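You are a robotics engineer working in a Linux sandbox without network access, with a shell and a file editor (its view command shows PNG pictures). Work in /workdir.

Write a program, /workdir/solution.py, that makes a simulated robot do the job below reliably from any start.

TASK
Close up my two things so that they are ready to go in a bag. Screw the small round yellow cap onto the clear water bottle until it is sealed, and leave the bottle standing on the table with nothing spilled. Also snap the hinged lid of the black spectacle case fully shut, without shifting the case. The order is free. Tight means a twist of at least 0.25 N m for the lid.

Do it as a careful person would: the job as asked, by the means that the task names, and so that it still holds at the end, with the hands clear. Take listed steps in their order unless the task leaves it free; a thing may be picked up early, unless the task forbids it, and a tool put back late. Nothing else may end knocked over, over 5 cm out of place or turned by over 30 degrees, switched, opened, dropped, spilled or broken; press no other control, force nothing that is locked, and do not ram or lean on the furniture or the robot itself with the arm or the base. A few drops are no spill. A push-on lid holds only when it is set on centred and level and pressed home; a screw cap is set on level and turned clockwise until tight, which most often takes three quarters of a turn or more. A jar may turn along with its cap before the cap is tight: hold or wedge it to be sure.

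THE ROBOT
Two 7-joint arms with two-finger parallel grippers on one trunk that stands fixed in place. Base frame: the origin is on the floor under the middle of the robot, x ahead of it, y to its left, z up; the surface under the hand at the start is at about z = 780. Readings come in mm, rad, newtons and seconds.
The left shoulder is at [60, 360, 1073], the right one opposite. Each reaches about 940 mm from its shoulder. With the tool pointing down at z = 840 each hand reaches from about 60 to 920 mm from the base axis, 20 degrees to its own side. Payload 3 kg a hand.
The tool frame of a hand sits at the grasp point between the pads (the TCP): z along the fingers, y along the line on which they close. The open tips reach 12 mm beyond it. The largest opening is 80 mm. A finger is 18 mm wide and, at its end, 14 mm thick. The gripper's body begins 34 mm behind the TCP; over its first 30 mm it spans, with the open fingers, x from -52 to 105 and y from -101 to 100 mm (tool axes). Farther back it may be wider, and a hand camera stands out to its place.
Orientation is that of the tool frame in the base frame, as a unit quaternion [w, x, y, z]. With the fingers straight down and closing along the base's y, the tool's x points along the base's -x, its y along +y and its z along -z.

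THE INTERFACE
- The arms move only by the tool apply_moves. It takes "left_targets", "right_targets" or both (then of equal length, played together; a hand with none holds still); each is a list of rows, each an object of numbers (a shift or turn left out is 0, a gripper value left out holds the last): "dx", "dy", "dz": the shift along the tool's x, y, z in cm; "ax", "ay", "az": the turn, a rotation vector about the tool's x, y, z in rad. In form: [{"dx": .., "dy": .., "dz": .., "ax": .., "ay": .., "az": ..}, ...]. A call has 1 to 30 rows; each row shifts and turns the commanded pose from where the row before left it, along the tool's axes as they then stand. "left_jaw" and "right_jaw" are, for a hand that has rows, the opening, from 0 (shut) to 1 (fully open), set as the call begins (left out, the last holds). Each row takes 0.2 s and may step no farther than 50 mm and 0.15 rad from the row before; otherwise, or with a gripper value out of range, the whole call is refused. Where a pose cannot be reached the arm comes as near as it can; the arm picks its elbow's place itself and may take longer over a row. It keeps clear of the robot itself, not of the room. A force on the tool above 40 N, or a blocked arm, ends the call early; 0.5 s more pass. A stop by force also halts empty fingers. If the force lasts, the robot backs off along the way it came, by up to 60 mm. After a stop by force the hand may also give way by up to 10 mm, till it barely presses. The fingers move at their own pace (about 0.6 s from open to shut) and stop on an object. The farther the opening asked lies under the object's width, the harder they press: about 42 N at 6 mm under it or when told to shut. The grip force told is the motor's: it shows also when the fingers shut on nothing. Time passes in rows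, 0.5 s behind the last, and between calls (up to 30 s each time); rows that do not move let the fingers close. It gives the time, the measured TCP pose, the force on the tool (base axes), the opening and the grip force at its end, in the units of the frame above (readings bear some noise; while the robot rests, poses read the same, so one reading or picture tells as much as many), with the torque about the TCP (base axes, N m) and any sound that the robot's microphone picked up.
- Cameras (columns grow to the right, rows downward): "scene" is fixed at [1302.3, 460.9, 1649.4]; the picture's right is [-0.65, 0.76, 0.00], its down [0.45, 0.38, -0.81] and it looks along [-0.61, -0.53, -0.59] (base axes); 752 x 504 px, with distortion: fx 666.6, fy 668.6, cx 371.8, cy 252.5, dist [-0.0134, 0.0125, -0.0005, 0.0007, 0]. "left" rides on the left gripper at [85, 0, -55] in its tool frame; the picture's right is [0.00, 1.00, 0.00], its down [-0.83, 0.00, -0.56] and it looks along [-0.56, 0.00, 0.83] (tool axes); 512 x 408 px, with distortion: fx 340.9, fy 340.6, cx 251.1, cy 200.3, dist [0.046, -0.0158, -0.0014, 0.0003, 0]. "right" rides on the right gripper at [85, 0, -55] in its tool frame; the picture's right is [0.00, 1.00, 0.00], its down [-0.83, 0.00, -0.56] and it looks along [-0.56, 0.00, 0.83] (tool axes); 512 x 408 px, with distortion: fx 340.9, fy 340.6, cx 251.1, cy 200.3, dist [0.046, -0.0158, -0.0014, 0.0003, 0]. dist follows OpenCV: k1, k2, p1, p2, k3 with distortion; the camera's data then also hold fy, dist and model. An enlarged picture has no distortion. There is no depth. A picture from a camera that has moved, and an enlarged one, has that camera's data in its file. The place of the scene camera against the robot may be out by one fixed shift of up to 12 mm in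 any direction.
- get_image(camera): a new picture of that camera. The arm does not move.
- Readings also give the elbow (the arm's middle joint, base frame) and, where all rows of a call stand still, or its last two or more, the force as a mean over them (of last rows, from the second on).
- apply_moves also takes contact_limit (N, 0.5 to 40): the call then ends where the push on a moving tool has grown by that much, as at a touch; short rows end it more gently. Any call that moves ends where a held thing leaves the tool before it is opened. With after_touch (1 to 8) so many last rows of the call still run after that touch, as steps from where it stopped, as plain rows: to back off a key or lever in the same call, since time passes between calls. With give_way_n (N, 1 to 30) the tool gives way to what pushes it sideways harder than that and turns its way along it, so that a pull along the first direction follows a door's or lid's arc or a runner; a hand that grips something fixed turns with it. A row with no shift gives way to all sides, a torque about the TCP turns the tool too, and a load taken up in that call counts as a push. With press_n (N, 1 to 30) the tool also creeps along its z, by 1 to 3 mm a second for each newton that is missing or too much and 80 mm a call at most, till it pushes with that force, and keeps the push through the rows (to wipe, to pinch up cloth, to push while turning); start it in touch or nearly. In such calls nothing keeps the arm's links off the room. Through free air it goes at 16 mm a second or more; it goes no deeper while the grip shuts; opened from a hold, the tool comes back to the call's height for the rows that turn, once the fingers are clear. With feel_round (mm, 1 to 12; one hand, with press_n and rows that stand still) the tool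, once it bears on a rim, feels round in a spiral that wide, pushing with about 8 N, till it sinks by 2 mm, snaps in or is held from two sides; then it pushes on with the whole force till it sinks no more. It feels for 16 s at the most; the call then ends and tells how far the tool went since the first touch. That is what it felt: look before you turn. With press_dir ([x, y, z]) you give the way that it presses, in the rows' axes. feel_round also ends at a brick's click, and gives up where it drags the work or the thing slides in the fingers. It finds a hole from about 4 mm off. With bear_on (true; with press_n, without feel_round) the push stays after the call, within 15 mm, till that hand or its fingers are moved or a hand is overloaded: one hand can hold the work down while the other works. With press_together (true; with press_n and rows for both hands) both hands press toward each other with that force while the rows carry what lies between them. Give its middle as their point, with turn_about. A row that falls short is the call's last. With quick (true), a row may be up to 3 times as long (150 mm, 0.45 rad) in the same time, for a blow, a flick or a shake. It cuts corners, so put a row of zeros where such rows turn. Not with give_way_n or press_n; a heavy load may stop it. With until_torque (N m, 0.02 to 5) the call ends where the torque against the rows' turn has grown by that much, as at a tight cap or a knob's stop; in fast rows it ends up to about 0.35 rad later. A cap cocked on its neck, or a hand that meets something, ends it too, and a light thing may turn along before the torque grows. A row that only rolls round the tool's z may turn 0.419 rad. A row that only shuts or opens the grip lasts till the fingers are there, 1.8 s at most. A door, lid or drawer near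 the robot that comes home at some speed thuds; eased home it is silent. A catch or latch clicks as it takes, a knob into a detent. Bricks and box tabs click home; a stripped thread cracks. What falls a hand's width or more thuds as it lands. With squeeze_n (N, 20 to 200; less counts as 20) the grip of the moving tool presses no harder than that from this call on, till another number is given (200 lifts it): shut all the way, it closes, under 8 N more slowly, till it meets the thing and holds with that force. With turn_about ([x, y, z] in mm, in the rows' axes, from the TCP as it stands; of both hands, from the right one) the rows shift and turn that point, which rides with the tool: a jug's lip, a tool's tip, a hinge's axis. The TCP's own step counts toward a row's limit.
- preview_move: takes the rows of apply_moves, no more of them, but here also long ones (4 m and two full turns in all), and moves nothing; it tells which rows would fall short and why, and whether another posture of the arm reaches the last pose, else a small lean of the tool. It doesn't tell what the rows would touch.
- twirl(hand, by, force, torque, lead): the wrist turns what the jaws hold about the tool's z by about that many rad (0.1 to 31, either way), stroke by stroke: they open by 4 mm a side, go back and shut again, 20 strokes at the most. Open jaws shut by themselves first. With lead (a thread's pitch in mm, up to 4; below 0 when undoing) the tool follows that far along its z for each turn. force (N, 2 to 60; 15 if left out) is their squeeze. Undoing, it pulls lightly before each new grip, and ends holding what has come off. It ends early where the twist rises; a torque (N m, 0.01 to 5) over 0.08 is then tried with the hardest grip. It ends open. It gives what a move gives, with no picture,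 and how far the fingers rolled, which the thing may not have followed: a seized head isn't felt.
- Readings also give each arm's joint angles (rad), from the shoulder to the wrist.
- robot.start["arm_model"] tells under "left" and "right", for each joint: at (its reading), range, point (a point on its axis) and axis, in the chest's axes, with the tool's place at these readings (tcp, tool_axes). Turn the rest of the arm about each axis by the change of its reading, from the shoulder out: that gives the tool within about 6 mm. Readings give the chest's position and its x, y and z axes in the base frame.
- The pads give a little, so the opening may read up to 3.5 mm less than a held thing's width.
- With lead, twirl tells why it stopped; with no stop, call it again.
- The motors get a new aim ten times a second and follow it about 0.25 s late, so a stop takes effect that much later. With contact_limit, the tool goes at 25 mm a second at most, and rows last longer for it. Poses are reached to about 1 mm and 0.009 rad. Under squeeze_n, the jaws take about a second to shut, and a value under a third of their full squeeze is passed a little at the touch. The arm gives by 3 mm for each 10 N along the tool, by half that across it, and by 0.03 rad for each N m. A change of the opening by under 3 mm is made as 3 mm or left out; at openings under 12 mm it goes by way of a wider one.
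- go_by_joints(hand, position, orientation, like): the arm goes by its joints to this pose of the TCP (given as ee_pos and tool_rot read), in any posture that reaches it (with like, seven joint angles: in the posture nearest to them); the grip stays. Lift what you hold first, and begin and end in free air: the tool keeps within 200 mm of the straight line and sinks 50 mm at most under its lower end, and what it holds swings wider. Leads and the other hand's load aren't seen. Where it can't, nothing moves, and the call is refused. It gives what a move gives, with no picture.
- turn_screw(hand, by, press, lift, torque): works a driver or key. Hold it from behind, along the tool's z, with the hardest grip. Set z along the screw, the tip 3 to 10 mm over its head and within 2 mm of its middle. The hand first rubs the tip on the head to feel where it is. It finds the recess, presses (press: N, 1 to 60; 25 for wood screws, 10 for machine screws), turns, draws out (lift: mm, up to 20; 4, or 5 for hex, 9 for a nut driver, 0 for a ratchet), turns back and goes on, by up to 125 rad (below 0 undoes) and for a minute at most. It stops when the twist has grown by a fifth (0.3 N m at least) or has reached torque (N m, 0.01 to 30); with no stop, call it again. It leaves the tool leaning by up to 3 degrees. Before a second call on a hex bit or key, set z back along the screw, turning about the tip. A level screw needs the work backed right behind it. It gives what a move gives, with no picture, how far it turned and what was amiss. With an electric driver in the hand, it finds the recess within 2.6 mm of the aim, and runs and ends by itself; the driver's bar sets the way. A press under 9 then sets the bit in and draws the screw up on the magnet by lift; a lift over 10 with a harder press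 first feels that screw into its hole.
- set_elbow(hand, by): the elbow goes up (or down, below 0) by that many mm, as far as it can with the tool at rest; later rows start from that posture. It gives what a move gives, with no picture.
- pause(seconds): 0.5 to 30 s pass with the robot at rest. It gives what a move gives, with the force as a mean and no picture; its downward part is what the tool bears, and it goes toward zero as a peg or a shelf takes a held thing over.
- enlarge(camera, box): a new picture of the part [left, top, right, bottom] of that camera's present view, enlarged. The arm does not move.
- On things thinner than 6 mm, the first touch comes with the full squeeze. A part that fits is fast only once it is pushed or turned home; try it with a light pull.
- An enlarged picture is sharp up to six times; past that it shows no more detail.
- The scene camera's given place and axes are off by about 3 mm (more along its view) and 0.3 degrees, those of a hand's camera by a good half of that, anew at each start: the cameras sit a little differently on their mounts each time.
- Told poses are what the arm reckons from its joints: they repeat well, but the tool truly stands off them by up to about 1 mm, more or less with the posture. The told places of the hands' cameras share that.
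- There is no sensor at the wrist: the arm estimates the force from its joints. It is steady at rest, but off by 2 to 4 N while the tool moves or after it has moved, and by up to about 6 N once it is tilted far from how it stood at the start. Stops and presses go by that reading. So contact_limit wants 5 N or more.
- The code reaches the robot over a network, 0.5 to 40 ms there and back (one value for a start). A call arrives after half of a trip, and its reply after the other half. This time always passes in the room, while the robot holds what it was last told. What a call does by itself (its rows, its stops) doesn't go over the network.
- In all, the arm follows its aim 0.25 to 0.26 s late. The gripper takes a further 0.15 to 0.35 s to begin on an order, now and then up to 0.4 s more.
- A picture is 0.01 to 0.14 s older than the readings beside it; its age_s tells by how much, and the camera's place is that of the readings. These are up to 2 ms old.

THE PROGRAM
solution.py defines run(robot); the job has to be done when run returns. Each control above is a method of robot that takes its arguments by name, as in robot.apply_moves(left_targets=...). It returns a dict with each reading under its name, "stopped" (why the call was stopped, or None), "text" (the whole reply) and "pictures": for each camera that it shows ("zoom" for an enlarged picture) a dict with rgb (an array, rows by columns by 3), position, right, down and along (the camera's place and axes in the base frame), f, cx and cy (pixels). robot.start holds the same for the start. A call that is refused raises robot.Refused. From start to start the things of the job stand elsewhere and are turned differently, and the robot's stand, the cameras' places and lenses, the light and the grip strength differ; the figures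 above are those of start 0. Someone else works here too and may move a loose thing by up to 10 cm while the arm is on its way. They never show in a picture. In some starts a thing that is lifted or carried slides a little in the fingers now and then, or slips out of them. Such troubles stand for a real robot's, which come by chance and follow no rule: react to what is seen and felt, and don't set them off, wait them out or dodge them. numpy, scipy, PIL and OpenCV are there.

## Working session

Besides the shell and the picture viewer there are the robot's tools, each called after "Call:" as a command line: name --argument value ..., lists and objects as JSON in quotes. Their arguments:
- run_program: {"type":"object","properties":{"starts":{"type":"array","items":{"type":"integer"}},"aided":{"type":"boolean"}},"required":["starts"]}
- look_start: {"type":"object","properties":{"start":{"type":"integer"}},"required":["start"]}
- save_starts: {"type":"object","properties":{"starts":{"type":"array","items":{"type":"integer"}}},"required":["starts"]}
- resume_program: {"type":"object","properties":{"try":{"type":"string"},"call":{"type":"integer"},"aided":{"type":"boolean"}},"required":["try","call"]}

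Start 0 reads:
time_s: 0.0
left_ee_pos: [652.4, 165.5, 1137.0]
left_tool_rot: [0.0, 0.0, 1.0, 0.0]
left_ft_force: [0.0, 0.0, 0.0]
left_torque: [0.0, 0.0, 0.0]
left_width: 80.1
left_grip_force: 0.1
left_joint angles: [0.25, 0.199, 0.075, 1.641, -0.016, 1.302, 0.326]
left_elbow: [197.0, 319.0, 1365.9]
right_ee_pos: [536.7, -401.5, 1170.8]
right_tool_rot: [0.0, 0.0, 1.0, 0.0]
right_ft_force: [0.0, 0.0, 0.0]
right_torque: [0.0, 0.0, 0.0]
right_width: 80.1
right_grip_force: 0.1
right_joint angles: [-0.082, -0.26, -0.005, 2.098, 0.0, 1.304, -0.087]
right_elbow: [58.1, -359.9, 1400.0]
chest position: [0.1, 0.1, 1073.0]
chest axes: [[1.0, 0.0, 0.0], [0.0, 1.0, 0.0], [0.0, 0.0, 1.0]]
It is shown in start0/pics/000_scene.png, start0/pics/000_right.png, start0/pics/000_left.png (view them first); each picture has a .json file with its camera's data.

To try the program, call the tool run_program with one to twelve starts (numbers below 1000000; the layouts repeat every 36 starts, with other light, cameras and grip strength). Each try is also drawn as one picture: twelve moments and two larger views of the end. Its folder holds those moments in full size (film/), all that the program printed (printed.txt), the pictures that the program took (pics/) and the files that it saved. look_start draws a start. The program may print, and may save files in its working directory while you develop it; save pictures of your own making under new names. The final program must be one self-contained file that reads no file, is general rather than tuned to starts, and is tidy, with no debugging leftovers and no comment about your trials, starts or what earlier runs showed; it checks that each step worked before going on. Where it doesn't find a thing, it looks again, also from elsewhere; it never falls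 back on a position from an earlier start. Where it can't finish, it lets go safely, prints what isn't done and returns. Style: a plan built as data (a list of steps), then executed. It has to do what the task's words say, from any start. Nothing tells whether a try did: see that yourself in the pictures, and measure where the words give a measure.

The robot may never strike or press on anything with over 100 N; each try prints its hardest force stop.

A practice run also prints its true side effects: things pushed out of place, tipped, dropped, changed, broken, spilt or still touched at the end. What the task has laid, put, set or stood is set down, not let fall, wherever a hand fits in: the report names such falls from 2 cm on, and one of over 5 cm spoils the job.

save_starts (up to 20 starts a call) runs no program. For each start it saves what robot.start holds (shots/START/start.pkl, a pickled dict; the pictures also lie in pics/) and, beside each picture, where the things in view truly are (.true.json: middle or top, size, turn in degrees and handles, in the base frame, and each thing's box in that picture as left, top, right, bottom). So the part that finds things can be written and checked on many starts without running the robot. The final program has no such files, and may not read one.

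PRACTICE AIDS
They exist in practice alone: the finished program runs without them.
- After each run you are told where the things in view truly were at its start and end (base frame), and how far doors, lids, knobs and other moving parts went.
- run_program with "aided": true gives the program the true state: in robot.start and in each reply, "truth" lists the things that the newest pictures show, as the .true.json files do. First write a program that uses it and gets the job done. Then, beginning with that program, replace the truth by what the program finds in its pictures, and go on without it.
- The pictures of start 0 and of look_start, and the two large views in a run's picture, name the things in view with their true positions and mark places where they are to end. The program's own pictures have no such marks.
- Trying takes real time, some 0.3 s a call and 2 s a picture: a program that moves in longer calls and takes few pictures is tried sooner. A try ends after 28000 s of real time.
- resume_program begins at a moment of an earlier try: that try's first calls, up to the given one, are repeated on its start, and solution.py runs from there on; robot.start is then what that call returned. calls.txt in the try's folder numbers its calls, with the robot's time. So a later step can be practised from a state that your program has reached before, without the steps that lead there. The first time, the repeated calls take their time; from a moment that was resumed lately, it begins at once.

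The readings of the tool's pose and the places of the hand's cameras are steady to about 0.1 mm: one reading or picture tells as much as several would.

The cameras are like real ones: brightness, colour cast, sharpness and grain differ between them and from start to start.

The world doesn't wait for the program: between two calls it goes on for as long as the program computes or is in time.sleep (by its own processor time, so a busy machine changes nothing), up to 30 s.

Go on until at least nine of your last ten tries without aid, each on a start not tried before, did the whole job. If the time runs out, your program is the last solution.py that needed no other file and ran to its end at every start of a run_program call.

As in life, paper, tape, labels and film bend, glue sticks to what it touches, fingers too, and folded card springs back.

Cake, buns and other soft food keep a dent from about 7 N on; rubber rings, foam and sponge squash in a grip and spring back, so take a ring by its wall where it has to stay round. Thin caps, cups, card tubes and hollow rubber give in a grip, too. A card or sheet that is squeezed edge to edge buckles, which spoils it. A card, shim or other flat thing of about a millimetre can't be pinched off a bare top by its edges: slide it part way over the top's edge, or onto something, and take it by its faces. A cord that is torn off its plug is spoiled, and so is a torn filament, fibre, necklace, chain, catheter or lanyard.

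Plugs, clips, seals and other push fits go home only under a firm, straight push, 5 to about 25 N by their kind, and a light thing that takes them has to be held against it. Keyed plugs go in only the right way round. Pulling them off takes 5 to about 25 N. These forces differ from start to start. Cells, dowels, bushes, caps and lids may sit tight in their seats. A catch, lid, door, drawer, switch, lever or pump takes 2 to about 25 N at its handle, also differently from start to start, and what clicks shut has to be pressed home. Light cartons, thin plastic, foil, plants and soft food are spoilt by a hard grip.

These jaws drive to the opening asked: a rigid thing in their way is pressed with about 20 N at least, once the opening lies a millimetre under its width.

```bash
cd /workdir; ls -laR . | head -50; cat start0/pics/*.json; nproc; free -g; python3 -c "import sys,cv2,scipy,numpy;print(sys.version,cv2.__version__,scipy.__version__,numpy.__version__)"; pip list 2>/dev/null
```

```text
.:
total 16
drwxr-xr-x  4 agent agent 4096 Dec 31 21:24 .
drwxr-xr-x 22 root  root  4096 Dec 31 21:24 ..
drwxr-xr-x  2 agent agent 4096 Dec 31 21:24 pics
drwxr-xr-x  3 agent agent 4096 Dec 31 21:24 start0

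./pics:
total 8
drwxr-xr-x 2 agent agent 4096 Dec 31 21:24 .
drwxr-xr-x 4 agent agent 4096 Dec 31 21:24 ..

./start0:
total 12
drwxr-xr-x 3 agent agent 4096 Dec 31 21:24 .
drwxr-xr-x 4 agent agent 4096 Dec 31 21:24 ..
drwxr-xr-x 2 agent agent 4096 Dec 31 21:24 pics

./start0/pics:
total 1256
drwxr-xr-x 2 agent agent   4096 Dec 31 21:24 .
drwxr-xr-x 3 agent agent   4096 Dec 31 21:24 ..
-rw-r--r-- 1 agent agent    266 Jan  1  1970 000_left.json
-rw-r--r-- 1 agent agent 271194 Jan  1  1970 000_left.png
-rw-r--r-- 1 agent agent    272 Jan  1  1970 000_right.json
-rw-r--r-- 1 agent agent 334269 Jan  1  1970 000_right.png
-rw-r--r-- 1 agent agent    275 Jan  1  1970 000_scene.json
-rw-r--r-- 1 agent agent 655117 Jan  1  1970 000_scene.png
{"position": [568.4, 165.6, 1193.1], "right": [0.0004, 1.0, 0.0004], "down": [0.8264, -0.0005, 0.563], "along": [0.563, 0.0, -0.8264], "f": 340.9, "cx": 251.1, "cy": 200.3, "fy": 340.6, "dist": [0.046, -0.0158, -0.0014, 0.0003, 0], "model": "radial", "age_s": 0.037}{"position": [450.9, -401.5, 1225.6], "right": [0.0001, 1.0, 0.0007], "down": [0.8267, -0.0005, 0.5627], "along": [0.5627, 0.0005, -0.8267], "f": 340.9, "cx": 251.1, "cy": 200.3, "fy": 340.6, "dist": [0.046, -0.0158, -0.0014, 0.0003, 0], "model": "radial", "age_s": 0.018}{"position": [1302.3, 460.9, 1649.4], "right": [-0.6509, 0.7592, 0.0], "down": [0.4483, 0.3844, -0.807], "along": [-0.6126, -0.5253, -0.5906], "f": 666.6, "cx": 371.8, "cy": 252.5, "fy": 668.6, "dist": [-0.0134, 0.0125, -0.0005, 0.0007, 0], "model": "radial", "age_s": 0.094}2
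               total        used        free      shared  buff/cache   available
Mem:               3           0           3           0           0           3
Swap:              0           0           0
3.13.15 (main, Aug  5 2026, 12:25:43) [GCC 15.3.0] 4.12.0 1.16.1 2.3.5
```

View /workdir/start0/pics/000_scene.png

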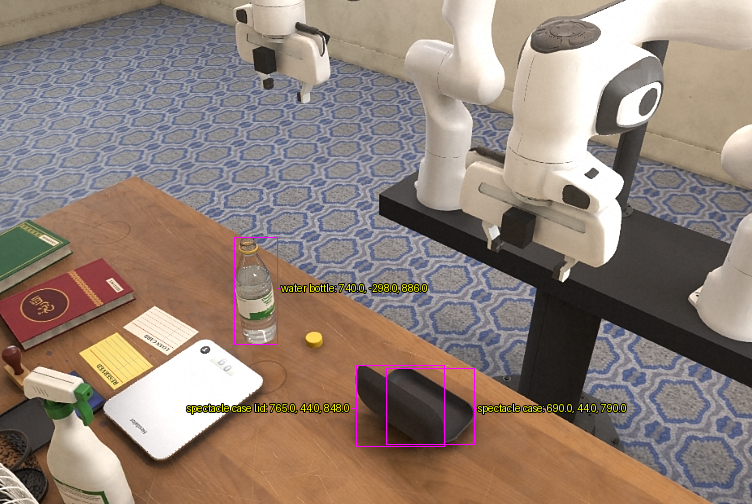

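View /workdir/start0/pics/000_left.png

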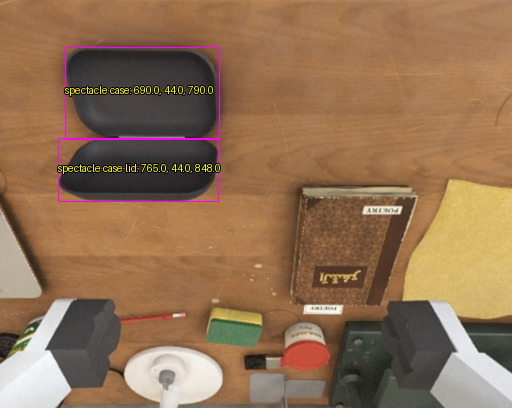

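View /workdir/start0/pics/000_right.png

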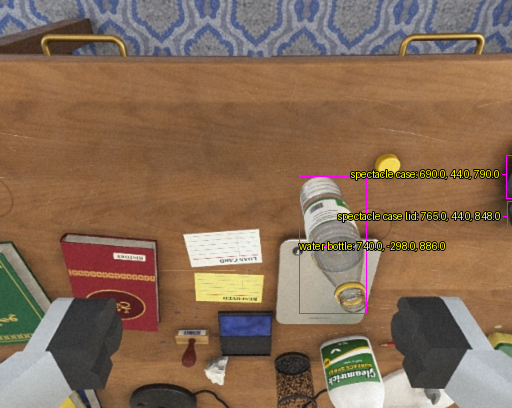

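Call:
save_starts --starts '[0,1,2,3,4,5,6,7,8,9,10,11,12,13,14,15,16,17,18,19]'

```text
shots/0: start.pkl, pics/000_scene.true.json, pics/000_right.true.json, pics/000_left.true.json
shots/1: start.pkl, pics/000_scene.true.json, pics/000_right.true.json, pics/000_left.true.json
shots/2: start.pkl, pics/000_scene.true.json, pics/000_right.true.json, pics/000_left.true.json
shots/3: start.pkl, pics/000_scene.true.json, pics/000_right.true.json, pics/000_left.true.json
shots/4: start.pkl, pics/000_scene.true.json, pics/000_right.true.json, pics/000_left.true.json
shots/5: start.pkl, pics/000_scene.true.json, pics/000_right.true.json, pics/000_left.true.json
shots/6: start.pkl, pics/000_scene.true.json, pics/000_right.true.json, pics/000_left.true.json
shots/7: start.pkl, pics/000_scene.true.json, pics/000_right.true.json, pics/000_left.true.json
shots/8: start.pkl, pics/000_scene.true.json, pics/000_right.true.json, pics/000_left.true.json
shots/9: start.pkl, pics/000_scene.true.json, pics/000_right.true.json, pics/000_left.true.json
shots/10: start.pkl, pics/000_scene.true.json, pics/000_right.true.json, pics/000_left.true.json
shots/11: start.pkl, pics/000_scene.true.json, pics/000_right.true.json, pics/000_left.true.json
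shots/12: start.pkl, pics/000_scene.true.json, pics/000_right.true.json, pics/000_left.true.json
shots/13: start.pkl, pics/000_scene.true.json, pics/000_right.true.json, pics/000_left.true.json
shots/14: start.pkl, pics/000_scene.true.json, pics/000_right.true.json, pics/000_left.true.json
shots/15: start.pkl, pics/000_scene.true.json, pics/000_right.true.json, pics/000_left.true.json
shots/16: start.pkl, pics/000_scene.true.json, pics/000_right.true.json, pics/000_left.true.json
shots/17: start.pkl, pics/000_scene.true.json, pics/000_right.true.json, pics/000_left.true.json
shots/18: start.pkl, pics/000_scene.true.json, pics/000_right.true.json, pics/000_left.true.json
shots/19: start.pkl, pics/000_scene.true.json, pics/000_right.true.json, pics/000_left.true.json
```

Call:
save_starts --starts '[20,21,22,23,24,25,26,27,28,29,30,31,32,33,34,35]'

```text
shots/20: start.pkl, pics/000_scene.true.json, pics/000_right.true.json, pics/000_left.true.json
shots/21: start.pkl, pics/000_scene.true.json, pics/000_right.true.json, pics/000_left.true.json
shots/22: start.pkl, pics/000_scene.true.json, pics/000_right.true.json, pics/000_left.true.json
shots/23: start.pkl, pics/000_scene.true.json, pics/000_right.true.json, pics/000_left.true.json
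shots/24: start.pkl, pics/000_scene.true.json, pics/000_right.true.json, pics/000_left.true.json
shots/25: start.pkl, pics/000_scene.true.json, pics/000_right.true.json, pics/000_left.true.json
shots/26: start.pkl, pics/000_scene.true.json, pics/000_right.true.json, pics/000_left.true.json
shots/27: start.pkl, pics/000_scene.true.json, pics/000_right.true.json, pics/000_left.true.json
shots/28: start.pkl, pics/000_scene.true.json, pics/000_right.true.json, pics/000_left.true.json
shots/29: start.pkl, pics/000_scene.true.json, pics/000_right.true.json, pics/000_left.true.json
shots/30: start.pkl, pics/000_scene.true.json, pics/000_right.true.json, pics/000_left.true.json
shots/31: start.pkl, pics/000_scene.true.json, pics/000_right.true.json, pics/000_left.true.json
shots/32: start.pkl, pics/000_scene.true.json, pics/000_right.true.json, pics/000_left.true.json
shots/33: start.pkl, pics/000_scene.true.json, pics/000_right.true.json, pics/000_left.true.json
shots/34: start.pkl, pics/000_scene.true.json, pics/000_right.true.json, pics/000_left.true.json
shots/35: start.pkl, pics/000_scene.true.json, pics/000_right.true.json, pics/000_left.true.json
```

```bash
cd /workdir; ls shots/0 shots/0/pics; cat shots/0/pics/*.true.json; python3 -c "
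import pickle
s=pickle.load(open('shots/0/start.pkl','rb'))
for k,v in s.items():
    if k=='pictures':
        for c,p in v.items():
            print(c,{a:(b if a!='rgb' else b.shape) for a,b in p.items()})
    else: print(k,repr(v))
"
```

```text
shots/0:
pics
start.pkl

shots/0/pics:
000_left.json
000_left.png
000_left.true.json
000_right.json
000_right.png
000_right.true.json
000_scene.json
000_scene.png
000_scene.true.json
{"time_s": 0.0, "things": [{"name": "water bottle", "centre": [740.0, -298.0, 886.0], "size": [64.0, 64.0, 213.0], "yaw": -172.0, "tilt": 0, "foot_top_z": [780.0, 993.0]}, {"name": "spectacle case lid", "centre": [765.0, 44.0, 848.0], "handles": [[762.0, 44.0, 898.0]], "moves": "turns", "axis": [0.0, 1.0, 0.0], "pivot": [741.0, 44.0, 801.0], "now": 100.0, "shut_open": [0.0, 100.0], "box": [58, 138, 218, 201]}, {"name": "spectacle case", "centre": [690.0, 44.0, 790.0], "size": [165.0, 100.0, 21.0], "yaw": -90.0, "tilt": 0, "foot_top_z": [780.0, 801.0], "box": [65, 47, 219, 139]}]}{"time_s": 0.0, "things": [{"name": "water bottle", "centre": [740.0, -298.0, 886.0], "size": [64.0, 64.0, 213.0], "yaw": -172.0, "tilt": 0, "foot_top_z": [780.0, 993.0], "box": [299, 176, 366, 313]}, {"name": "spectacle case lid", "centre": [765.0, 44.0, 848.0], "handles": [[762.0, 44.0, 898.0]], "moves": "turns", "axis": [0.0, 1.0, 0.0], "pivot": [741.0, 44.0, 801.0], "now": 100.0, "shut_open": [0.0, 100.0], "box": [507, 201, 516, 231]}, {"name": "spectacle case", "centre": [690.0, 44.0, 790.0], "size": [165.0, 100.0, 21.0], "yaw": -90.0, "tilt": 0, "foot_top_z": [780.0, 801.0], "box": [506, 155, 516, 198]}]}{"time_s": 0.0, "things": [{"name": "water bottle", "centre": [740.0, -298.0, 886.0], "size": [64.0, 64.0, 213.0], "yaw": -172.0, "tilt": 0, "foot_top_z": [780.0,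 993.0], "box": [234, 237, 277, 344]}, {"name": "spectacle case lid", "centre": [765.0, 44.0, 848.0], "handles": [[762.0, 44.0, 898.0]], "moves": "turns", "axis": [0.0, 1.0, 0.0], "pivot": [741.0, 44.0, 801.0], "now": 100.0, "shut_open": [0.0, 100.0], "box": [356, 365, 444, 446]}, {"name": "spectacle case", "centre": [690.0, 44.0, 790.0], "size": [165.0, 100.0, 21.0], "yaw": -90.0, "tilt": 0, "foot_top_z": [780.0, 801.0], "box": [386, 368, 474, 444]}]}stopped None
text 'time_s: 0.0\nleft_ee_pos: [652.4, 165.5, 1137.0]\nleft_tool_rot: [0.0, 0.0, 1.0, 0.0]\nleft_ft_force: [0.0, 0.0, 0.0]\nleft_torque: [0.0, 0.0, 0.0]\nleft_width: 80.1\nleft_grip_force: 0.1\nleft_joint angles: [0.25, 0.199, 0.075, 1.641, -0.016, 1.302, 0.326]\nleft_elbow: [197.0, 319.0, 1365.9]\nright_ee_pos: [536.7, -401.5, 1170.8]\nright_tool_rot: [0.0, 0.0, 1.0, 0.0]\nright_ft_force: [0.0, 0.0, 0.0]\nright_torque: [0.0, 0.0, 0.0]\nright_width: 80.1\nright_grip_force: 0.1\nright_joint angles: [-0.082, -0.26, -0.005, 2.098, 0.0, 1.304, -0.087]\nright_elbow: [58.1, -359.9, 1400.0]\nchest position: [0.1, 0.1, 1073.0]\nchest axes: [[1.0, 0.0, 0.0], [0.0, 1.0, 0.0], [0.0, 0.0, 1.0]]'
time_s 0.0
left_ee_pos [652.4, 165.5, 1137.0]
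left_tool_rot [0.0, 0.0, 1.0, 0.0]
left_ft_force [0.0, 0.0, 0.0]
left_torque [0.0, 0.0, 0.0]
left_width 80.1
left_grip_force 0.1
left_joint angles [0.25, 0.199, 0.075, 1.641, -0.016, 1.302, 0.326]
left_elbow [197.0, 319.0, 1365.9]
right_ee_pos [536.7, -401.5, 1170.8]
right_tool_rot [0.0, 0.0, 1.0, 0.0]
right_ft_force [0.0, 0.0, 0.0]
right_torque [0.0, 0.0, 0.0]
right_width 80.1
right_grip_force 0.1
right_joint angles [-0.082, -0.26, -0.005, 2.098, 0.0, 1.304, -0.087]
right_elbow [58.1, -359.9, 1400.0]
chest position [0.1, 0.1, 1073.0]
chest axes [[1.0, 0.0, 0.0], [0.0, 1.0, 0.0], [0.0, 0.0, 1.0]]
scene {'position': array([1302.3,  460.9, 1649.4]), 'right': array([-0.6509,  0.7592,  0.    ]), 'down': array([ 0.4483,  0.3844, -0.807 ]), 'along': array([-0.6126, -0.5253, -0.5906]), 'f': 666.6, 'cx': 371.8, 'cy': 252.5, 'fy': 668.6, 'dist': array([-0.0134,  0.0125, -0.0005,  0.0007,  0.    ]), 'model': 'radial', 'age_s': 0.094, 'rgb': (504, 752, 3)}
right {'position': array([ 450.9, -401.5, 1225.6]), 'right': array([1.e-04, 1.e+00, 7.e-04]), 'down': array([ 8.267e-01, -5.000e-04,  5.627e-01]), 'along': array([ 5.627e-01,  5.000e-04, -8.267e-01]), 'f': 340.9, 'cx': 251.1, 'cy': 200.3, 'fy': 340.6, 'dist': array([ 0.046 , -0.0158, -0.0014,  0.0003,  0.    ]), 'model': 'radial', 'age_s': 0.018, 'rgb': (408, 512, 3)}
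left {'position': array([ 568.4,  165.6, 1193.1]), 'right': array([4.e-04, 1.e+00, 4.e-04]), 'down': array([ 8.264e-01, -5.000e-04,  5.630e-01]), 'along': array([ 0.563 ,  0.    , -0.8264]), 'f': 340.9, 'cx': 251.1, 'cy': 200.3, 'fy': 340.6, 'dist': array([ 0.046 , -0.0158, -0.0014,  0.0003,  0.    ]), 'model': 'radial', 'age_s': 0.037, 'rgb': (408, 512, 3)}
arm_model {'left': {'at': [0.24976, 0.19984, 0.07487, 1.63991, -0.01536, 1.30254, 0.32725], 'range': [[-2.86234, 2.86234], [-1.72788, 1.72788], [-2.86234, 2.86234], [0.10472, 3.03687], [-2.86234, 2.86234], [-0.57596, 3.12414], [-3.64774, 2.07694]], 'point': [[60.0, 360.0, 0.0], [60.0, 360.0, 0.0], [120.8, 344.5, 309.7], [197.4, 318.6, 293.4], [569.1, 193.8, 271.2], [569.1, 193.8, 271.2], [652.4, 165.5, 164.2]], 'axis': [[0.0, 0.0, -1.0], [0.2471, 0.969, 0.0], [-0.1923, 0.049, -0.9801], [0.3175, 0.9481, -0.0149], [-0.9131, 0.3099, 0.265], [0.3214, 0.9469, -0.0001], [0.0, 0.0001, 1.0]], 'slides': [False, False, False, False, False, False, False], 'tcp': [652.4, 165.5, 64.2], 'tool_axes': [[-1.0, 0.0, 0.0], [0.0, 1.0, -0.0001], [0.0, -0.0001, -1.0]]}, 'right': {'at': [-0.08186, -0.26058, -0.00454, 2.09841, -0.00087, 1.30411, -0.08657], 'range': [[-2.86234, 2.86234], [-1.72788, 1.72788], [-2.86234, 2.86234], [0.10472, 3.03687], [-2.86234, 2.86234], [-0.57596, 3.12414], [-3.64774, 2.07694]], 'point': [[60.0, -360.0, 0.0], [60.0, -360.0, 0.0], [-21.2, -353.3, 305.3], [58.3, -360.2, 326.6], [449.0, -394.0, 304.9], [449.0, -394.0, 304.9], [536.6, -401.5, 197.8]], 'axis': [[0.0, 0.0, 1.0], [0.0818, 0.9966, 0.0], [-0.2568, 0.0211, 0.9662], [0.0862, 0.9963, 0.0012], [0.961, -0.0828, -0.2638], [0.086, 0.9963, 0.0004], [-0.0003, 0.0004, -1.0]], 'slides': [False, False, False, False, False, False, False], 'tcp': [536.6, -401.5, 97.8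], 'tool_axes': [[-1.0, -0.0004, 0.0003], [-0.0004, 1.0, 0.0004], [-0.0003, 0.0004, -1.0]]}}
```

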